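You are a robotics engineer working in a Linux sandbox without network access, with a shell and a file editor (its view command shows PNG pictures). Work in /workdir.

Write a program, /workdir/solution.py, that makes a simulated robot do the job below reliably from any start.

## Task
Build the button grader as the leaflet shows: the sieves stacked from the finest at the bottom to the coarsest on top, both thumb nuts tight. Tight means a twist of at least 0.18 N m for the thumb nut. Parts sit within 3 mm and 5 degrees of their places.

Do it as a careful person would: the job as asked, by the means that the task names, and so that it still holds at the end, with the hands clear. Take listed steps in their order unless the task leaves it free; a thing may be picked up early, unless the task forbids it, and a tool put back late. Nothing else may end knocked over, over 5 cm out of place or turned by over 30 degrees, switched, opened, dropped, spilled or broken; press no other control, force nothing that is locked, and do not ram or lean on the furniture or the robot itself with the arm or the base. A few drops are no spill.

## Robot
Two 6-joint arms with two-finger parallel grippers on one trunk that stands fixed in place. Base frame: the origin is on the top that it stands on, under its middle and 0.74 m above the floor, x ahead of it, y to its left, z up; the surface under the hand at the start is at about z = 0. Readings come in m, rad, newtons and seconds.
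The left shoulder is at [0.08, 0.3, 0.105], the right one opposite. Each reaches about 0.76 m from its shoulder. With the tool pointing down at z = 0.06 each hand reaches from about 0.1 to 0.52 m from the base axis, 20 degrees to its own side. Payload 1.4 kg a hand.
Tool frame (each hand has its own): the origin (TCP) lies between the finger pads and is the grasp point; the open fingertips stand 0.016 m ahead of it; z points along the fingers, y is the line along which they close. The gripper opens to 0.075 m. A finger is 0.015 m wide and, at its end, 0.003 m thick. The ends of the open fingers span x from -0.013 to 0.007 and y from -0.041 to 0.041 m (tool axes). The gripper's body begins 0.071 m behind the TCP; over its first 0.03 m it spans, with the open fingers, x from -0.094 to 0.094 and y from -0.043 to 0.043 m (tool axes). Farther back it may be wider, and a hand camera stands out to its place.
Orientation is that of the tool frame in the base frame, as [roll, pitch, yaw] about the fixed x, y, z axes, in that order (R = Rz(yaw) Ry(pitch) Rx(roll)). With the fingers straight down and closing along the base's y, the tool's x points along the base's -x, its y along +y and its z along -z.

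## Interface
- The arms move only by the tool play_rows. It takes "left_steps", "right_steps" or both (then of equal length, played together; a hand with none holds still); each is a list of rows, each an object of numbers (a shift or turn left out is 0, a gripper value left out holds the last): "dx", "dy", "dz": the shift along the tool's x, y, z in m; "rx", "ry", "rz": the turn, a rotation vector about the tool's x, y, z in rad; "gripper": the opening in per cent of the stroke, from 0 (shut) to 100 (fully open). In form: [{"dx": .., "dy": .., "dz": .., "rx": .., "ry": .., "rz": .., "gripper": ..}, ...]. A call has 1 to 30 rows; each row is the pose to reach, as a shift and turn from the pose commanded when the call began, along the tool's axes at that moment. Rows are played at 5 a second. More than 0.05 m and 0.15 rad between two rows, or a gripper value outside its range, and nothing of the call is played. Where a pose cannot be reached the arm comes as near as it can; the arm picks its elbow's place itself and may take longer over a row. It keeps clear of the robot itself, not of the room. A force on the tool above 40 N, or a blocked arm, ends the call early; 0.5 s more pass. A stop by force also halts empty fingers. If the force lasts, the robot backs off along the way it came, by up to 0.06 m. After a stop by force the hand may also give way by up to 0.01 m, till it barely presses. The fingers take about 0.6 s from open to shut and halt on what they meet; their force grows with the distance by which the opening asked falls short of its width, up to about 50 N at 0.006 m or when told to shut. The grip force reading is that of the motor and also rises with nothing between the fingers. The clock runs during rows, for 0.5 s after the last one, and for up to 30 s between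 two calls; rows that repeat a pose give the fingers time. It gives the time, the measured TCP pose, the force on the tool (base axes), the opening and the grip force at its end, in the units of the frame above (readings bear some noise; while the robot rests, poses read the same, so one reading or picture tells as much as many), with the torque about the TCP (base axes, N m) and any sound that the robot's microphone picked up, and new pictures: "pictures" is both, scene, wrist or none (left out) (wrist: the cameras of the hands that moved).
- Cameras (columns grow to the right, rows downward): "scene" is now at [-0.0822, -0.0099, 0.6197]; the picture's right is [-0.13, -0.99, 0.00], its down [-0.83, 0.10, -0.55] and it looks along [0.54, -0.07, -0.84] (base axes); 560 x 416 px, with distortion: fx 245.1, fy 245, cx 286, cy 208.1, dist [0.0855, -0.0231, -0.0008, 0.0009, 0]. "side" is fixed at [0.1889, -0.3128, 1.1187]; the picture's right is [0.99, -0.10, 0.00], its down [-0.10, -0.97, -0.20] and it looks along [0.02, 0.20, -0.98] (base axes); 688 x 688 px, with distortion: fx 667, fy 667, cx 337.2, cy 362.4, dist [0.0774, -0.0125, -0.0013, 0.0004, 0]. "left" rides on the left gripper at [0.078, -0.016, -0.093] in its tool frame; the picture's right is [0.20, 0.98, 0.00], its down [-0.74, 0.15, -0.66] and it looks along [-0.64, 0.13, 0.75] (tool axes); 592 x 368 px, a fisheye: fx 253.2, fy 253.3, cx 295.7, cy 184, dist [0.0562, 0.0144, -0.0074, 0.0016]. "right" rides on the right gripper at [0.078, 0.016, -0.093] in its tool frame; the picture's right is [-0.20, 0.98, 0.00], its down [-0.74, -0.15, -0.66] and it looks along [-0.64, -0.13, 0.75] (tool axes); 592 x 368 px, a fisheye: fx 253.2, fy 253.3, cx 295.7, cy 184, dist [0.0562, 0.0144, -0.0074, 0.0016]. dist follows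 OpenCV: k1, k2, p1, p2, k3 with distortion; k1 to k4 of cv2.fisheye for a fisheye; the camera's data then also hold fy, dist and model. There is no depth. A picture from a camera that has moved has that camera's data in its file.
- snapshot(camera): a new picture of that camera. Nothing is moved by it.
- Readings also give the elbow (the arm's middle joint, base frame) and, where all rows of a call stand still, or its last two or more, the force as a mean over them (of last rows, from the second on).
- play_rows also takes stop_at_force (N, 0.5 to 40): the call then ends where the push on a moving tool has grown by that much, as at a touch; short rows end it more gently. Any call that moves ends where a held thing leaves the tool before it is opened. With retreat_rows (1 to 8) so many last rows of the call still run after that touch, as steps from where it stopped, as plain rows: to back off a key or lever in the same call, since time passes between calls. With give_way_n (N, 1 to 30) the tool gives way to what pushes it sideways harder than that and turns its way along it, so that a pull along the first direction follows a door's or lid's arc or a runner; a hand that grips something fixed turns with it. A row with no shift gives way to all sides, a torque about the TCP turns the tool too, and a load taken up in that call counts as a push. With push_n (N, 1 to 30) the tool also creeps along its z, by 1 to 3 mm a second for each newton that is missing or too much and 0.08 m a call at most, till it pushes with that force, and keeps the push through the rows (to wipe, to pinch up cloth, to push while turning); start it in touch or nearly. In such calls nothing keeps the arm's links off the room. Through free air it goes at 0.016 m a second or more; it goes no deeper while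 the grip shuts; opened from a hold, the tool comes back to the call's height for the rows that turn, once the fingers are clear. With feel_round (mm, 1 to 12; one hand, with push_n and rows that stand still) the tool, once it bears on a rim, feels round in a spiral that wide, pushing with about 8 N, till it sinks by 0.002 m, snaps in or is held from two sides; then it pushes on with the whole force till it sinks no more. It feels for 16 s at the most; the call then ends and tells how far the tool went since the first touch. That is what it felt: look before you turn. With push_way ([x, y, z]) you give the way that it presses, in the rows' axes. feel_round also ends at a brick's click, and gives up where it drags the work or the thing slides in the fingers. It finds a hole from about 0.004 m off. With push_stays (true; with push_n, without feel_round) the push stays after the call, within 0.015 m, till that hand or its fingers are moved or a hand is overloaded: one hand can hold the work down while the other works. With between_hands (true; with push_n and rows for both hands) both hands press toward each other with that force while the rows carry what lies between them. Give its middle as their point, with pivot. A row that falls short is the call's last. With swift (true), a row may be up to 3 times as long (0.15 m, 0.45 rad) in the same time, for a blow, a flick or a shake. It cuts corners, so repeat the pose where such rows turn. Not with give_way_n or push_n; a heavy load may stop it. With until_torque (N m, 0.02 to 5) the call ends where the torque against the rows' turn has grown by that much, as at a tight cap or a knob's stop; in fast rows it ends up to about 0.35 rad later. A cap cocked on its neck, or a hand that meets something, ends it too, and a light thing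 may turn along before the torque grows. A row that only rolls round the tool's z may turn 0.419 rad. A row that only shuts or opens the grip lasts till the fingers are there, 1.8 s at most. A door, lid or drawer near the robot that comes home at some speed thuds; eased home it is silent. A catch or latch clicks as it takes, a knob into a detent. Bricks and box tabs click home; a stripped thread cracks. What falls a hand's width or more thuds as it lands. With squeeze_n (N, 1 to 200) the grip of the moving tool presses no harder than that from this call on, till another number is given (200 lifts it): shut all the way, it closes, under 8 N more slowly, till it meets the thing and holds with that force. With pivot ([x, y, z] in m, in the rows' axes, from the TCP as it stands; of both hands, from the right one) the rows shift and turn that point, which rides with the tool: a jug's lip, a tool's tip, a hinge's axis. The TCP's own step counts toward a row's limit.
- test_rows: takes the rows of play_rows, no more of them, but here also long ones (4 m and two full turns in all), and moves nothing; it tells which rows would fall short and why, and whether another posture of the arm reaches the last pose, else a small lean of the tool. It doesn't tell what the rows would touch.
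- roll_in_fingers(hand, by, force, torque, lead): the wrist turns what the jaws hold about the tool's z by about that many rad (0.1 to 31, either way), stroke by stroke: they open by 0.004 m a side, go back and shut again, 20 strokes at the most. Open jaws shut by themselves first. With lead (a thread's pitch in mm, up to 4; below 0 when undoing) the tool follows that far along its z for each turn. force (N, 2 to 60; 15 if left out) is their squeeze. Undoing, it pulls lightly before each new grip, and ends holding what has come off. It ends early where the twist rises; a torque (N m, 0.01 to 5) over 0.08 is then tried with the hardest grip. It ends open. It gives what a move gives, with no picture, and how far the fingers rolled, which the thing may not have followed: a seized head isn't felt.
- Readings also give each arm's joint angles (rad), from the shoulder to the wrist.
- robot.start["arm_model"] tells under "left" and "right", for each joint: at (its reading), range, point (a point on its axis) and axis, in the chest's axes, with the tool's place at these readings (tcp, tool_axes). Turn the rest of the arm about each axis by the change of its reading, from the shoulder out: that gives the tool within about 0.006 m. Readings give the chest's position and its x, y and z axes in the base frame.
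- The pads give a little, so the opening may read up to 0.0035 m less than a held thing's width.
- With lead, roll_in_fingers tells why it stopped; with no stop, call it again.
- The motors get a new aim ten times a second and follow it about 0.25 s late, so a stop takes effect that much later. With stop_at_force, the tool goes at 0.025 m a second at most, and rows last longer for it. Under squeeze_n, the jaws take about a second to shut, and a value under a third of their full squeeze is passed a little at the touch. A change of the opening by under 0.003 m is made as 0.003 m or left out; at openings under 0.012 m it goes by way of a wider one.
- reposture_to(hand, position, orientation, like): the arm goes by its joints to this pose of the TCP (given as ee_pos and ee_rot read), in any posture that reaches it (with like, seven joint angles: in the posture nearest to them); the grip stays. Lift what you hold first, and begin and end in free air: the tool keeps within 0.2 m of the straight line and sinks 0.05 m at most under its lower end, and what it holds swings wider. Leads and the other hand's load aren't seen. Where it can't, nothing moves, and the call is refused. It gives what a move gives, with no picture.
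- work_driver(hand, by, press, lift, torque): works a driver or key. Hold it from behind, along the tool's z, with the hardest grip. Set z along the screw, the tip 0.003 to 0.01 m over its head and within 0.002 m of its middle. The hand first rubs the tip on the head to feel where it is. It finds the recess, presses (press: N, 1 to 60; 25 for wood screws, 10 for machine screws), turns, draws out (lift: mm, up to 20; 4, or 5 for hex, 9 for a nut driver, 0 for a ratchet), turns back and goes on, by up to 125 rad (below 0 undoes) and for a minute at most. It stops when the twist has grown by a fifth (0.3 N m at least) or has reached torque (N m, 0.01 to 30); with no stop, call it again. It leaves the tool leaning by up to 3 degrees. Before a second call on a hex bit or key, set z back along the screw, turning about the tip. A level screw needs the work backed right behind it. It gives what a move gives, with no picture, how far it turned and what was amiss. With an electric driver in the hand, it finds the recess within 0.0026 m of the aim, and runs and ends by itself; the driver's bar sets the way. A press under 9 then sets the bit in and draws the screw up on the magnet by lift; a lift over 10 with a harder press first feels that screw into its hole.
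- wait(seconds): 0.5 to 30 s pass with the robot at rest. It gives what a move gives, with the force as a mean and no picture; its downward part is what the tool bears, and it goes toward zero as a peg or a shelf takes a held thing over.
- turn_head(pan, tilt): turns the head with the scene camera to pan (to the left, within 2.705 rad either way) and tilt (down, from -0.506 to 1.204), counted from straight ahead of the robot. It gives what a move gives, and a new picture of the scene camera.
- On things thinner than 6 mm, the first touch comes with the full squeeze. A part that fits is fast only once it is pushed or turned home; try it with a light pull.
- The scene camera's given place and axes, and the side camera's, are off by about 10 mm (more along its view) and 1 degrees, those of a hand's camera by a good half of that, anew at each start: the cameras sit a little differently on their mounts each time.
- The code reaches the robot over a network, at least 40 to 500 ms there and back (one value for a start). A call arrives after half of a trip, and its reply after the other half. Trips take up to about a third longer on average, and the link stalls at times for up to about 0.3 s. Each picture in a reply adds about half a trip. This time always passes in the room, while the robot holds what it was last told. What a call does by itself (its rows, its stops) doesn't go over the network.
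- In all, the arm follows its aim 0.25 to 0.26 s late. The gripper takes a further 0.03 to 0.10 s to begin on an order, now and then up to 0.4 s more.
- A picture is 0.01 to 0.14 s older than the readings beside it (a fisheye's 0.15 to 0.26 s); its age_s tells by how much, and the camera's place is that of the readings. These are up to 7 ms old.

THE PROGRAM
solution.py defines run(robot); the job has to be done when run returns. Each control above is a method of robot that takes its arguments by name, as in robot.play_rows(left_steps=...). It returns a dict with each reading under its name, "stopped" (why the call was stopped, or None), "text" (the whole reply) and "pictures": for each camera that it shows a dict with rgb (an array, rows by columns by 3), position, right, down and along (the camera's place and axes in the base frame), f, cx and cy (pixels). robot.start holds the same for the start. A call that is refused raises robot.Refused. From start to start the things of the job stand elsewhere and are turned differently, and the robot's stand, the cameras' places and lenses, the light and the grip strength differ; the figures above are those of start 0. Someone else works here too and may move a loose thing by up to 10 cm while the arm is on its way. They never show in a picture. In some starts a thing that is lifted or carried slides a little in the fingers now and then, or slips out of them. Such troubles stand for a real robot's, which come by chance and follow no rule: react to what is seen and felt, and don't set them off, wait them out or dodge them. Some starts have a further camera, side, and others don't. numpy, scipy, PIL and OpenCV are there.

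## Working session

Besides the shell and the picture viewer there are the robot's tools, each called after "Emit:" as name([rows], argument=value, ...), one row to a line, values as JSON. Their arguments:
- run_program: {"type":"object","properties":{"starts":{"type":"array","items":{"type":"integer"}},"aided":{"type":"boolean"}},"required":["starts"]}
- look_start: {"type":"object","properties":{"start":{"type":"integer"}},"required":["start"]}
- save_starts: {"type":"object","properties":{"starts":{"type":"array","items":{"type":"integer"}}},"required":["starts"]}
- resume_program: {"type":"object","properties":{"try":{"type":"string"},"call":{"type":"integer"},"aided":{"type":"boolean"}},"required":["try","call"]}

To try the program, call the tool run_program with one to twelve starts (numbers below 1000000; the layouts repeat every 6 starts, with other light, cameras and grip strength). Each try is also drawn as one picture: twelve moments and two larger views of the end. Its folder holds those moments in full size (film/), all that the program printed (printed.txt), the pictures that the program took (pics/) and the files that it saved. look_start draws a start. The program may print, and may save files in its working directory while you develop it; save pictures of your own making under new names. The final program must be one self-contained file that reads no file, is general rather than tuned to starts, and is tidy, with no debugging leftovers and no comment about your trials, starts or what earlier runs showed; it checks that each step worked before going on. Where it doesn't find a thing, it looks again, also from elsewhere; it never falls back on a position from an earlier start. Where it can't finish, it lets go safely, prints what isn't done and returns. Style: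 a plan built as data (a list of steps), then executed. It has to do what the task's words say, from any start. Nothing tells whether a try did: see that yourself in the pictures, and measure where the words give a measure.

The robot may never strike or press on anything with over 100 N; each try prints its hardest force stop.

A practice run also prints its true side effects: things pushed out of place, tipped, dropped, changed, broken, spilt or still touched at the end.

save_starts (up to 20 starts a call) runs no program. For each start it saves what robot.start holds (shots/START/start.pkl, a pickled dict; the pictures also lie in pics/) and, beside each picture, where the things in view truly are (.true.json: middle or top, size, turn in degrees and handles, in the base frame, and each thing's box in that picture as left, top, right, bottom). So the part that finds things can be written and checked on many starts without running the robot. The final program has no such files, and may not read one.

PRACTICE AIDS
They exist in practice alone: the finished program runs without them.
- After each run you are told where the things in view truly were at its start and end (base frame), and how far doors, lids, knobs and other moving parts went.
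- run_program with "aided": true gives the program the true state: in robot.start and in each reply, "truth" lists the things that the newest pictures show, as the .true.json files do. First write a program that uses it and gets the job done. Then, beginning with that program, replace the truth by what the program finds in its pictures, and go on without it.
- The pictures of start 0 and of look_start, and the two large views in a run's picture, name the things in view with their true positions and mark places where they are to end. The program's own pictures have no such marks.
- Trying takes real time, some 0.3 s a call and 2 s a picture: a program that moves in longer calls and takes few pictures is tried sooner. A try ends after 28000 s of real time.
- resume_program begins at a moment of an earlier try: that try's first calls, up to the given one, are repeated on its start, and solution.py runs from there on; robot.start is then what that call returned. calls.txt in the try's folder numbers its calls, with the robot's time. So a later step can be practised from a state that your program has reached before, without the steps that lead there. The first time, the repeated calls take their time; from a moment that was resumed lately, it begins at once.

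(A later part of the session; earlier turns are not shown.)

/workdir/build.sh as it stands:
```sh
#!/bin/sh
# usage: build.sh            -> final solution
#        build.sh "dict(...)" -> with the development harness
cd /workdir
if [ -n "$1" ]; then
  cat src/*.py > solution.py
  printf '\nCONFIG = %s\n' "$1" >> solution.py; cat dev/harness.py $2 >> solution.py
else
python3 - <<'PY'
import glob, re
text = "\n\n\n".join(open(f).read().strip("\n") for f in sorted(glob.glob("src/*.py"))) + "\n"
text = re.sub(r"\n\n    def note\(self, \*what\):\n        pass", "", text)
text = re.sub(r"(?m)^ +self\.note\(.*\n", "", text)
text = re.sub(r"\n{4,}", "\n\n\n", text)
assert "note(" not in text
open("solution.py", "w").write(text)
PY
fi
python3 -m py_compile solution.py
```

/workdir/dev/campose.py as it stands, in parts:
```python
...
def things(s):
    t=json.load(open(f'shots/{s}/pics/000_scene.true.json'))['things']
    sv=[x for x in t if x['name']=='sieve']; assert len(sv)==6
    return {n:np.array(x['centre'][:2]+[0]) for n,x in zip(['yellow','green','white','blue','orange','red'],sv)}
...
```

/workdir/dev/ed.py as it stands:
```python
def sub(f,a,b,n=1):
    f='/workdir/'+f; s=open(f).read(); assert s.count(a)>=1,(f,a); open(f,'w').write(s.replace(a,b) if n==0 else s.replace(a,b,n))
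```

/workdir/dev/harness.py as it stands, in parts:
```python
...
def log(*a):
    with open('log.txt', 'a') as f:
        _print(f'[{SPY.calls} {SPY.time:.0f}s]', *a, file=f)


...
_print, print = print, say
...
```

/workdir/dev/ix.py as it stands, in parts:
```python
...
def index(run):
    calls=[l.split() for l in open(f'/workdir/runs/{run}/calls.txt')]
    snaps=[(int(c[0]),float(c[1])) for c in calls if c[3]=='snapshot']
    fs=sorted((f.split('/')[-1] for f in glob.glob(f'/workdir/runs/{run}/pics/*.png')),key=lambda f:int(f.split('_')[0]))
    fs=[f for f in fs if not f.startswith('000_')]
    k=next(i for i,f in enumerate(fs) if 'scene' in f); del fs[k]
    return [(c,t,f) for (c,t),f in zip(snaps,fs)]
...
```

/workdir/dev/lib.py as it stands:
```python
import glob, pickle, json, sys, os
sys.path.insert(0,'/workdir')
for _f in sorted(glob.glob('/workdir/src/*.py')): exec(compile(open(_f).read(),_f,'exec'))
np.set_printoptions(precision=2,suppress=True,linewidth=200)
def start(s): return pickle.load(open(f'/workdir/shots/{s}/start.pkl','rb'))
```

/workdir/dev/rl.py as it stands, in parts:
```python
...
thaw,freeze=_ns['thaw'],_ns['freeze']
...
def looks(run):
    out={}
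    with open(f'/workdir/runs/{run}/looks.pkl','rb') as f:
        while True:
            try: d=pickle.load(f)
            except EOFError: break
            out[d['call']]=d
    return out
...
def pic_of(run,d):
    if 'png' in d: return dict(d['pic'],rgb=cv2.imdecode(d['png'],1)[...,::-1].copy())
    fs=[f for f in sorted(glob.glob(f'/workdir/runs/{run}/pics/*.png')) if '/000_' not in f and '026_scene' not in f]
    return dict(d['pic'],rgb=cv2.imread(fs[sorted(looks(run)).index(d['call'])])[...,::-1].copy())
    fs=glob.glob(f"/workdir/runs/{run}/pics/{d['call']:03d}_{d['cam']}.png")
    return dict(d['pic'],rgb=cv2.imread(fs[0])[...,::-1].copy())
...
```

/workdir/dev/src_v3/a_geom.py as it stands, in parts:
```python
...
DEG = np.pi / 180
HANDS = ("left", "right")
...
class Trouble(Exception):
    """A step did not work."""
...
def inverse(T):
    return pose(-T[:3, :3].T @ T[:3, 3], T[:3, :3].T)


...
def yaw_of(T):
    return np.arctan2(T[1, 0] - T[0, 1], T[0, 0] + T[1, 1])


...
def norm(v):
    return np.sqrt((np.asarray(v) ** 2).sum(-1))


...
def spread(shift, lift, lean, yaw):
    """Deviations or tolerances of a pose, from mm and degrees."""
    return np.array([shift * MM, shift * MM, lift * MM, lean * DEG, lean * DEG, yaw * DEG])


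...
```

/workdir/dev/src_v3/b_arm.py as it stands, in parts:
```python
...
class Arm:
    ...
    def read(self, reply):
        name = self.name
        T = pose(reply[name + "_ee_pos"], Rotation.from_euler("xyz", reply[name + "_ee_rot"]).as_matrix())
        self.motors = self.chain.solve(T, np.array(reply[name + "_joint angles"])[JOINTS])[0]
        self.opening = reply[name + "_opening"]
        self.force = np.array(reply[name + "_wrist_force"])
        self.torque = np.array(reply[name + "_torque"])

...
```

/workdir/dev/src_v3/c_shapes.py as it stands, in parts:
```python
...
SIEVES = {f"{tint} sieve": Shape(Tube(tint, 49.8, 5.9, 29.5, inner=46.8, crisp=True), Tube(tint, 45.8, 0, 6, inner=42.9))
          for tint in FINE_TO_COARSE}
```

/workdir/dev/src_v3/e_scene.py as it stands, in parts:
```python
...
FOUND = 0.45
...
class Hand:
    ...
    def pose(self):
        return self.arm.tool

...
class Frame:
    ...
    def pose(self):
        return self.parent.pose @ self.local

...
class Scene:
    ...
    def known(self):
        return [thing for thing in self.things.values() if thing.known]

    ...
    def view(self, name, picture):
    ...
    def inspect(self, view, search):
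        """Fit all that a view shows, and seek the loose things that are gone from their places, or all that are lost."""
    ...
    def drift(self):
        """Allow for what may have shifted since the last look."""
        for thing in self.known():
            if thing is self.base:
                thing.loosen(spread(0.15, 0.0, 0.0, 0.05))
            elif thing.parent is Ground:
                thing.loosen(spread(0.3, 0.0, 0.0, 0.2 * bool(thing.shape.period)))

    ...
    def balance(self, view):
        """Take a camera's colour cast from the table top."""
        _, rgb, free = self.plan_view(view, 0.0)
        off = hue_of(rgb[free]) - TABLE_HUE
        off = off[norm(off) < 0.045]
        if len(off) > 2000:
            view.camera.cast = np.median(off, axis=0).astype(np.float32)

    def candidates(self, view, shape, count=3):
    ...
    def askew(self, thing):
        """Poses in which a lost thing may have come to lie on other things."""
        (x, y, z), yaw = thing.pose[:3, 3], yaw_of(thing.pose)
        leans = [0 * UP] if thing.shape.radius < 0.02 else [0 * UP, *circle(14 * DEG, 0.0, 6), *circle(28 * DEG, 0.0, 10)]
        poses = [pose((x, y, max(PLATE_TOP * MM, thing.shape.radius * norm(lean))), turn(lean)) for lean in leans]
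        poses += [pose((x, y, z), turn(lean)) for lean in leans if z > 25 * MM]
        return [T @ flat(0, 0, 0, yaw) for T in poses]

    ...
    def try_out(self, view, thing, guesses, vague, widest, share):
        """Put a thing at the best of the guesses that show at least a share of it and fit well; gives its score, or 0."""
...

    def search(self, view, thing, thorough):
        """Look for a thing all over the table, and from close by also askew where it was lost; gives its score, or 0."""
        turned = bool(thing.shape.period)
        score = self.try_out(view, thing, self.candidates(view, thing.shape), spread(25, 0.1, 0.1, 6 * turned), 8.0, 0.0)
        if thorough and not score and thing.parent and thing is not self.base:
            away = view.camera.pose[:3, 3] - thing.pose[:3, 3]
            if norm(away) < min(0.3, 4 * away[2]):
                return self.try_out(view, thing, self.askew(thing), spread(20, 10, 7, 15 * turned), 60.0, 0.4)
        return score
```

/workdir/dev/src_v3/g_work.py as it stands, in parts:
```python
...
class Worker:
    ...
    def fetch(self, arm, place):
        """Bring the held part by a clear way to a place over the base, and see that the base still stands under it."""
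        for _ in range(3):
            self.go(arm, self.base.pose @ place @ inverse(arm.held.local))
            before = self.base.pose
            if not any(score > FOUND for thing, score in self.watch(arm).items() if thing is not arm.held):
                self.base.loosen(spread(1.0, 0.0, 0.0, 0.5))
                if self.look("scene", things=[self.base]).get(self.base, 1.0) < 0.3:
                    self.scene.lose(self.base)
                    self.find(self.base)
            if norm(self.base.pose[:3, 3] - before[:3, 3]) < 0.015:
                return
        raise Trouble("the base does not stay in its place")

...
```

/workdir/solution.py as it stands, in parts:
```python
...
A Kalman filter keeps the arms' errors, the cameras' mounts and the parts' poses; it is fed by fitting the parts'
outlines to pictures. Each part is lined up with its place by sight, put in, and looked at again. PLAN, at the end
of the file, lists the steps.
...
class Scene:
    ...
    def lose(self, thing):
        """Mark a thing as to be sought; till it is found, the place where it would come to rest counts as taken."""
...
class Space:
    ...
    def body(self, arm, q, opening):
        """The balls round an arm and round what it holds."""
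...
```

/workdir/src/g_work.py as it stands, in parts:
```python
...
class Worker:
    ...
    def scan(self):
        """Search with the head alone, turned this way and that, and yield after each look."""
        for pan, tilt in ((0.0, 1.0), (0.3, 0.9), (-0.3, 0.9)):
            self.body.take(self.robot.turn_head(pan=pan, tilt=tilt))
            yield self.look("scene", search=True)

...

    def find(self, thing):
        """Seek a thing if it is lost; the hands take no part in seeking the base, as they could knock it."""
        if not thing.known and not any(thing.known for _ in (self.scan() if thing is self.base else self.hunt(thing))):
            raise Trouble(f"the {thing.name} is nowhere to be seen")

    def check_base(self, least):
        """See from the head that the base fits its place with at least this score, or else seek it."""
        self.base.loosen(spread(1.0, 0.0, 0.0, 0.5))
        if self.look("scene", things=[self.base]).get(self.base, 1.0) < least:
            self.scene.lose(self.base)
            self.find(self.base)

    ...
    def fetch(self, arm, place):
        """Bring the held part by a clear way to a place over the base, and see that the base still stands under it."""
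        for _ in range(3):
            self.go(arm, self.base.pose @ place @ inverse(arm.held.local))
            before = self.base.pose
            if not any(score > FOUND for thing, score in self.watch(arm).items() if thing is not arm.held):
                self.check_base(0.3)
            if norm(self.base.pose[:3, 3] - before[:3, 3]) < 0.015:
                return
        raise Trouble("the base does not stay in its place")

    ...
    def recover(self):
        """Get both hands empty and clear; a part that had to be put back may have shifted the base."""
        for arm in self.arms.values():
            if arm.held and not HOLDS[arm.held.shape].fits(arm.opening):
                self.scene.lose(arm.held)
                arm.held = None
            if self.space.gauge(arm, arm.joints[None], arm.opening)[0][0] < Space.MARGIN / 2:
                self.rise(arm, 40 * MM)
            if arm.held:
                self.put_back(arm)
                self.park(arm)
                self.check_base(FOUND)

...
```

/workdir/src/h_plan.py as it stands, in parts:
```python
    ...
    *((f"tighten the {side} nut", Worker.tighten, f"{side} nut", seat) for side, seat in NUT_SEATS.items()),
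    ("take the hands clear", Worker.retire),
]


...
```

View /workdir/view/sb.png

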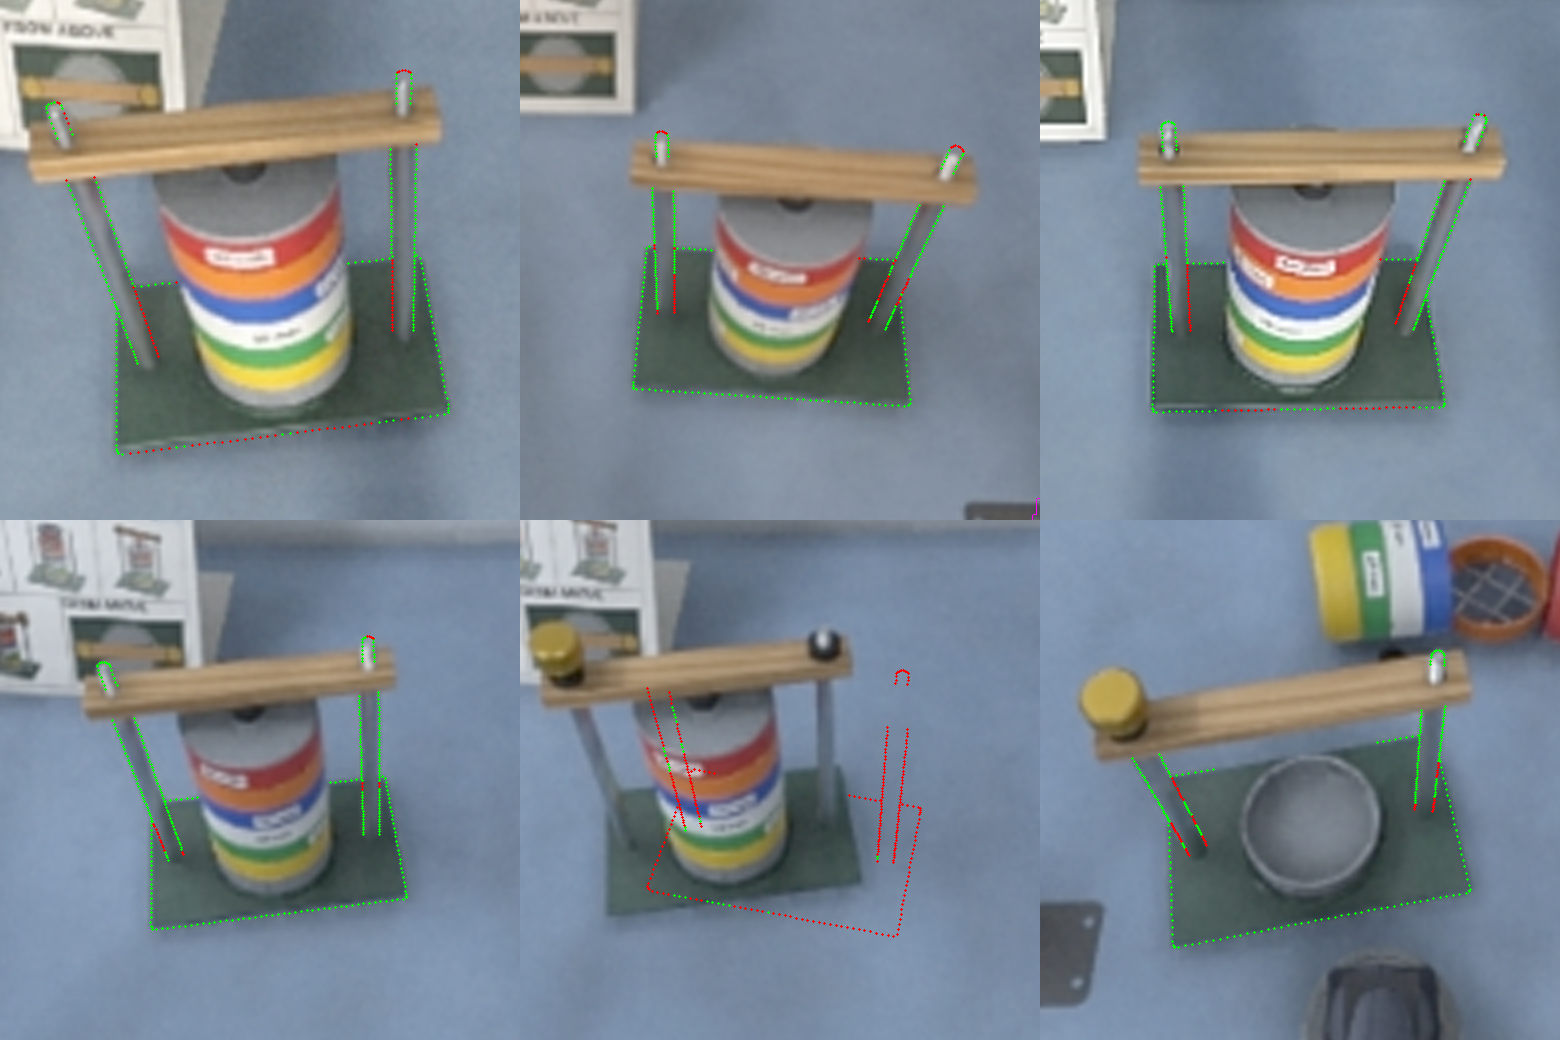

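```bash
cd /workdir && python3 - <<'E'
import sys; sys.path.insert(0,'dev')
from ed import sub
f='src/g_work.py'
sub(f,'''    def check_base(self, least):
        """See from the head that the base fits its place with at least this score, or else seek it."""''','''    def check_base(self):
        """See from the head that the base still stands in its place, or else seek it."""''')
sub(f,'get(self.base, 1.0) < least:','get(self.base, 1.0) < 0.3:')
sub(f,'self.check_base(0.3)','self.check_base()')
sub(f,'self.check_base(FOUND)','self.check_base()')
sub(f,'''    def find(self, thing):
''','''    def review(self):
        """See from the head that the stack stands and both nuts are on; a sieve or two may not show clearly."""
        for scores in self.scan():
            seen = {thing.name for thing, score in scores.items() if score > FOUND and thing.parent is self.base}
            if len(seen & set(SIEVES)) >= len(SIEVES) - 2 and all(f"{side} nut" in seen for side in HANDS):
                return
        raise Trouble("the grader does not look complete")

    def find(self, thing):
''')
sub('src/h_plan.py','''    ("take the hands clear", Worker.retire),
''','''    ("take the hands clear", Worker.retire),
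    ("check the grader", Worker.review),
''')
f='src/e_scene.py'
sub(f,'''        for thing in self.known():
            for solid in thing.shape.solids:
                hull =''','''        for thing in self.known():
            for solid in thing.shape.solids if self.base.known or thing.parent is not self.base else ():
                hull =''')
s=open('/workdir/'+f).read()
a=s.index('    def search(self, view, thing, thorough):')
s=s[:a]+'''    def search(self, view, thing, thorough):
        """Look for a thing all over the table, and from close by also askew where it was lost; gives its score, or 0.

        One that was lost on top of the grader is sought there first."""
        turned = bool(thing.shape.period)
        ways = [(self.candidates(view, thing.shape), spread(25, 0.1, 0.1, 6 * turned), 8.0, 0.0)]
        if thorough and thing.parent and thing is not self.base:
            away = view.camera.pose[:3, 3] - thing.pose[:3, 3]
            if norm(away) < min(0.3, 4 * away[2]):
                ways.insert(int(thing.pose[2, 3] < 0.2), (self.askew(thing), spread(20, 10, 7, 15 * turned), 60.0, 0.4))
        return next(filter(None, (self.try_out(view, thing, *way) for way in ways)), 0.0)
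'''
open('/workdir/'+f,'w').write(s)
E
cd dev && cat > sb3.py <<'E'
from rl import *
import re
# nut lost on its stud: first look after each forced loss
for run in [f.split('/')[-1] for f in sorted(glob.glob('/workdir/runs/038_*'))]:
    L=looks(run); log=open(f'/workdir/runs/{run}/log.txt').read(); out=[]
    for c in map(int,re.findall(r'\[(\d+) \d+s\] Trying .*FORCED nut',log)):
        k=min(x for x in L if x>c); d=L[k]; w=thaw(d['state']); v=w.scene.view(d['cam'],pic_of(run,d)); w.scene.balance(v)
        sc=w.scene.inspect(v,True); nut=w.things['left nut']
        out.append(f"{sc.get(nut,0):.2f} {((inverse(w.base.pose)@nut.pose)[:3,3]*1000).round()}")
    print(run,*out,flush=True)
    if run.endswith('64'):
        for k in (597,600):
            d=L[k]; w=thaw(d['state']); v=w.scene.view('scene',pic_of(run,d)); w.scene.balance(v); sc=w.scene.inspect(v,True)
            print('   base',k,w.base.known,w.base.pose[:2,3]*1000,yaw_of(w.base.pose)/DEG)
        d=L[693]; w=thaw(d['state']); v=w.scene.view('scene',pic_of(run,d)); w.scene.balance(v); sc=w.scene.inspect(v,True)
        print('   toppled',{t.name for t,s in sc.items() if s>FOUND and t.parent is w.base})
    m=re.search(r'\[(\d+) \d+s\] CHECKED[^\n]*\n(?!.*CHECKED)',log,re.S)
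    c=[int(c) for c in re.findall(r'\[(\d+) \d+s\] CHECKED',log)][1]
    d=L[c]; w=thaw(d['state']); v=w.scene.view('scene',pic_of(run,d)); w.scene.balance(v); sc=w.scene.inspect(v,True)
    print('   sieves seen',len({t.name for t,s in sc.items() if s>FOUND and t.parent is w.base}&set(SIEVES)))
E
time python3 sb3.py
```

```text
038_start58 1.33 [ 85.0  -2.0 233.0] 1.33 [ 84.0  -2.0 230.0] 1.35 [ 86.0  -1.0 227.0]
   sieves seen 6
038_start59 1.32 [ 83.0  -3.0 232.0] 1.34 [ 83.0  -3.0 229.0] 1.33 [ 83.0  -3.0 225.0]
   sieves seen 6
038_start60 1.31 [ 85.0  -1.0 233.0] 1.33 [ 85.0   0.0 231.0]
   sieves seen 6
038_start62 1.33 [ 84.0  -2.0 233.0] 1.34 [ 84.0  -1.0 231.0] 1.33 [ 85.0  -1.0 226.0]
   sieves seen 6
038_start63 1.30 [ 85.0  -1.0 233.0]
   sieves seen 5
038_start64 1.35 [ 84.0  -3.0 233.0] 1.35 [ 89.0  -1.0 230.0] 1.35 [ 89.0  -1.0 226.0]
   base 597 True [331.9  87.5] 98.34533044336419
   base 600 True [331.8  87.4] 98.2876172465444
   toppled {'left nut', 'bar', 'pan', 'white sieve'}
   sieves seen 6
038_start65 1.36 [ 84.0  -2.0 232.0] 1.36 [ 85.0  -1.0 230.0] 1.33 [ 84.0  -2.0 226.0]
   sieves seen 6
038_start66 1.34 [ 82.0  -3.0 232.0] 1.35 [ 81.0  -3.0 229.0] 1.23 [ 82.0  -3.0 225.0]
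   sieves seen 6
038_start67 1.29 [ 85.0  -1.0 234.0] 1.32 [ 86.0  -0.0 232.0] 1.32 [ 85.0  -1.0 226.0]
   sieves seen 5
038_start68 1.32 [ 86.0  -1.0 234.0] 1.33 [ 84.0  -2.0 230.0] 1.33 [ 86.0  -1.0 227.0]
   sieves seen 6
038_start69 1.29 [ 84.0  -2.0 233.0] 1.33 [ 83.0  -2.0 229.0] 1.33 [ 84.0  -1.0 226.0]
   sieves seen 5
038_start73 1.33 [ 84.0  -2.0 232.0] 1.35 [ 84.0  -2.0 230.0] 1.30 [ 84.0  -2.0 226.0]
   sieves seen 6
real	1m35.742s
user	1m29.695s
sys	0m1.254s
```

```bash
cd /workdir && ./build.sh && awk 'length>128' solution.py; python3 -m pyflakes solution.py 2>/dev/null; grep -n "FORCED\|note(\|open(\|pickle\|truth" solution.py; cp solution.py dev/final_v4.py; rm -rf dev/src_v4; cp -r src dev/src_v4; diff dev/final_v3.py solution.py; cd dev && python3 - <<'E'
# dry check of the new control flow against a stub robot that returns a recorded picture
from rl import *
run='038_start69'; L=looks(run); d=L[568]; p=pic_of(run,d); o=thaw(L[max(k for k in L if k<566)]['state'])
w=thaw(d['state']); w.base.nominal=o.base.nominal
class R:
    def __getattr__(s,n): return lambda **k:(print(n,k),{'pictures':{'scene':p}})[1]
w.robot=R(); w.body.take=lambda r:r
w.check_base(); print(w.base.known)
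w.scene.lose(w.base); w.find(w.base); print(w.base.known)
try: w.review()
except Trouble as t: print('as expected without the right nut:',t)
E
```

```text
1167c1167
<             for solid in thing.shape.solids:
---
>             for solid in thing.shape.solids if self.base.known or thing.parent is not self.base else ():
1238c1238,1240
<         """Look for a thing all over the table, and from close by also askew where it was lost; gives its score, or 0."""
---
>         """Look for a thing all over the table, and from close by also askew where it was lost; gives its score, or 0.
> 
>         One that was lost on top of the grader is sought there first."""
1240,1241c1242,1243
<         score = self.try_out(view, thing, self.candidates(view, thing.shape), spread(25, 0.1, 0.1, 6 * turned), 8.0, 0.0)
<         if thorough and not score and thing.parent and thing is not self.base:
---
>         ways = [(self.candidates(view, thing.shape), spread(25, 0.1, 0.1, 6 * turned), 8.0, 0.0)]
>         if thorough and thing.parent and thing is not self.base:
1244,1245c1246,1247
<                 return self.try_out(view, thing, self.askew(thing), spread(20, 10, 7, 15 * turned), 60.0, 0.4)
<         return score
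---
>                 ways.insert(int(thing.pose[2, 3] < 0.2), (self.askew(thing), spread(20, 10, 7, 15 * turned), 60.0, 0.4))
>         return next(filter(None, (self.try_out(view, thing, *way) for way in ways)), 0.0)
1573a1576,1581
>     def scan(self):
>         """Search with the head alone, turned this way and that, and yield after each look."""
>         for pan, tilt in ((0.0, 1.0), (0.3, 0.9), (-0.3, 0.9)):
>             self.body.take(self.robot.turn_head(pan=pan, tilt=tilt))
>             yield self.look("scene", search=True)
> 
1575,1578c1583
<         self.body.take(self.robot.turn_head(pan=0.0, tilt=1.0))
<         self.look("scene", search=True)
<         if not self.base.known:
<             raise Trouble("the base is not in view")
---
>         self.find(self.base)
1583a1589,1596
>     def review(self):
>         """See from the head that the stack stands and both nuts are on; a sieve or two may not show clearly."""
>         for scores in self.scan():
>             seen = {thing.name for thing, score in scores.items() if score > FOUND and thing.parent is self.base}
>             if len(seen & set(SIEVES)) >= len(SIEVES) - 2 and all(f"{side} nut" in seen for side in HANDS):
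>                 return
>         raise Trouble("the grader does not look complete")
> 
1585c1598,1599
<         if not thing.known and not any(thing.known for _ in self.hunt(thing)):
---
>         """Seek a thing if it is lost; the hands take no part in seeking the base, as they could knock it."""
>         if not thing.known and not any(thing.known for _ in (self.scan() if thing is self.base else self.hunt(thing))):
1587a1602,1608
>     def check_base(self):
>         """See from the head that the base still stands in its place, or else seek it."""
>         self.base.loosen(spread(1.0, 0.0, 0.0, 0.5))
>         if self.look("scene", things=[self.base]).get(self.base, 1.0) < 0.3:
>             self.scene.lose(self.base)
>             self.find(self.base)
> 
1718,1721c1739
<                 self.base.loosen(spread(1.0, 0.0, 0.0, 0.5))
<                 if self.look("scene", things=[self.base]).get(self.base, 1.0) < 0.3:
<                     self.scene.lose(self.base)
<                     self.find(self.base)
---
>                 self.check_base()
1845c1863
<             if -off[2] < 1.2 * MM and norm(off[:2]) < 3 * MM:
---
>             if -off[2] < 1.8 * MM and norm(off[:2]) < 5 * MM:
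1847,1848c1865,1866
<                 if not self.sits(nut, seat.at(0.0, seat.depth), arm.name):
<                     raise Trouble(f"the {nut.name} does not sit on its thread")
---
>                 nut.put(self.base, seat.at(yaw_of(nut.local), seat.depth), spread(0.3, 0.5, 0.3, 0.0))
>                 self.track(arm, nut, seat)
1853a1872,1884
>     def install(self, name, seat, method):
>         method(self, *self.pick(self.things[name], seat), seat)
> 
>     def mount(self, name, seat):
>         """Start a nut on its stud unless it is found there: to lift one that has caught would drag the grader."""
>         nut = self.things[name]
>         self.find(nut)
>         place = seat.at(0.0, np.clip(self.height_in(nut, seat) / MM, 0.0, seat.depth))
>         if norm((nut.pose - self.base.pose @ place)[:3, 3]) > 20 * MM:
>             self.install(name, seat, Worker.start_nut)
>         elif nut.parent is not self.base:
>             nut.put(self.base, place, spread(0.3, 3.0, 0.3, 0.0))
> 
1910a1942
>         self.mount(name, seat)
1953a1986
>         self.scene.lose(nut)
1956,1958d1988
<     def install(self, name, seat, method):
<         method(self, *self.pick(self.things[name], seat), seat)
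< 
1982c2012
<         """Get both hands empty and clear."""
---
>         """Get both hands empty and clear; a part that had to be put back may have shifted the base."""
1990a2021,2022
>                 self.park(arm)
>                 self.check_base()
2013c2045
<     *((f"start the {side} nut", Worker.install, f"{side} nut", seat, Worker.start_nut) for side, seat in NUT_SEATS.items()),
---
>     *((f"start the {side} nut", Worker.mount, f"{side} nut", seat) for side, seat in NUT_SEATS.items()),
2015a2048
>     ("check the grader", Worker.review),
wait {'seconds': 0.5}
snapshot {'camera': 'scene'}
True
turn_head {'pan': 0.0, 'tilt': 1.0}
wait {'seconds': 0.5}
snapshot {'camera': 'scene'}
True
turn_head {'pan': 0.0, 'tilt': 1.0}
wait {'seconds': 0.5}
snapshot {'camera': 'scene'}
turn_head {'pan': 0.3, 'tilt': 0.9}
wait {'seconds': 0.5}
snapshot {'camera': 'scene'}
turn_head {'pan': -0.3, 'tilt': 0.9}
wait {'seconds': 0.5}
snapshot {'camera': 'scene'}
as expected without the right nut: the grader does not look complete
```

```bash
cd /workdir; cmp solution.py dev/final_v4.py && echo same; wc solution.py; python3 -c "import ast;ast.parse(open('solution.py').read())"; ls runs 2>/dev/null | tail -5; ls
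```

```text
same
  2075  12659 103071 solution.py
038_start66
038_start67
038_start68
038_start69
038_start73
__pycache__
build.sh
dev
lg.sh
mont.py
pics
runs
shots
solution.py
src
start0
view
xb.sh
```

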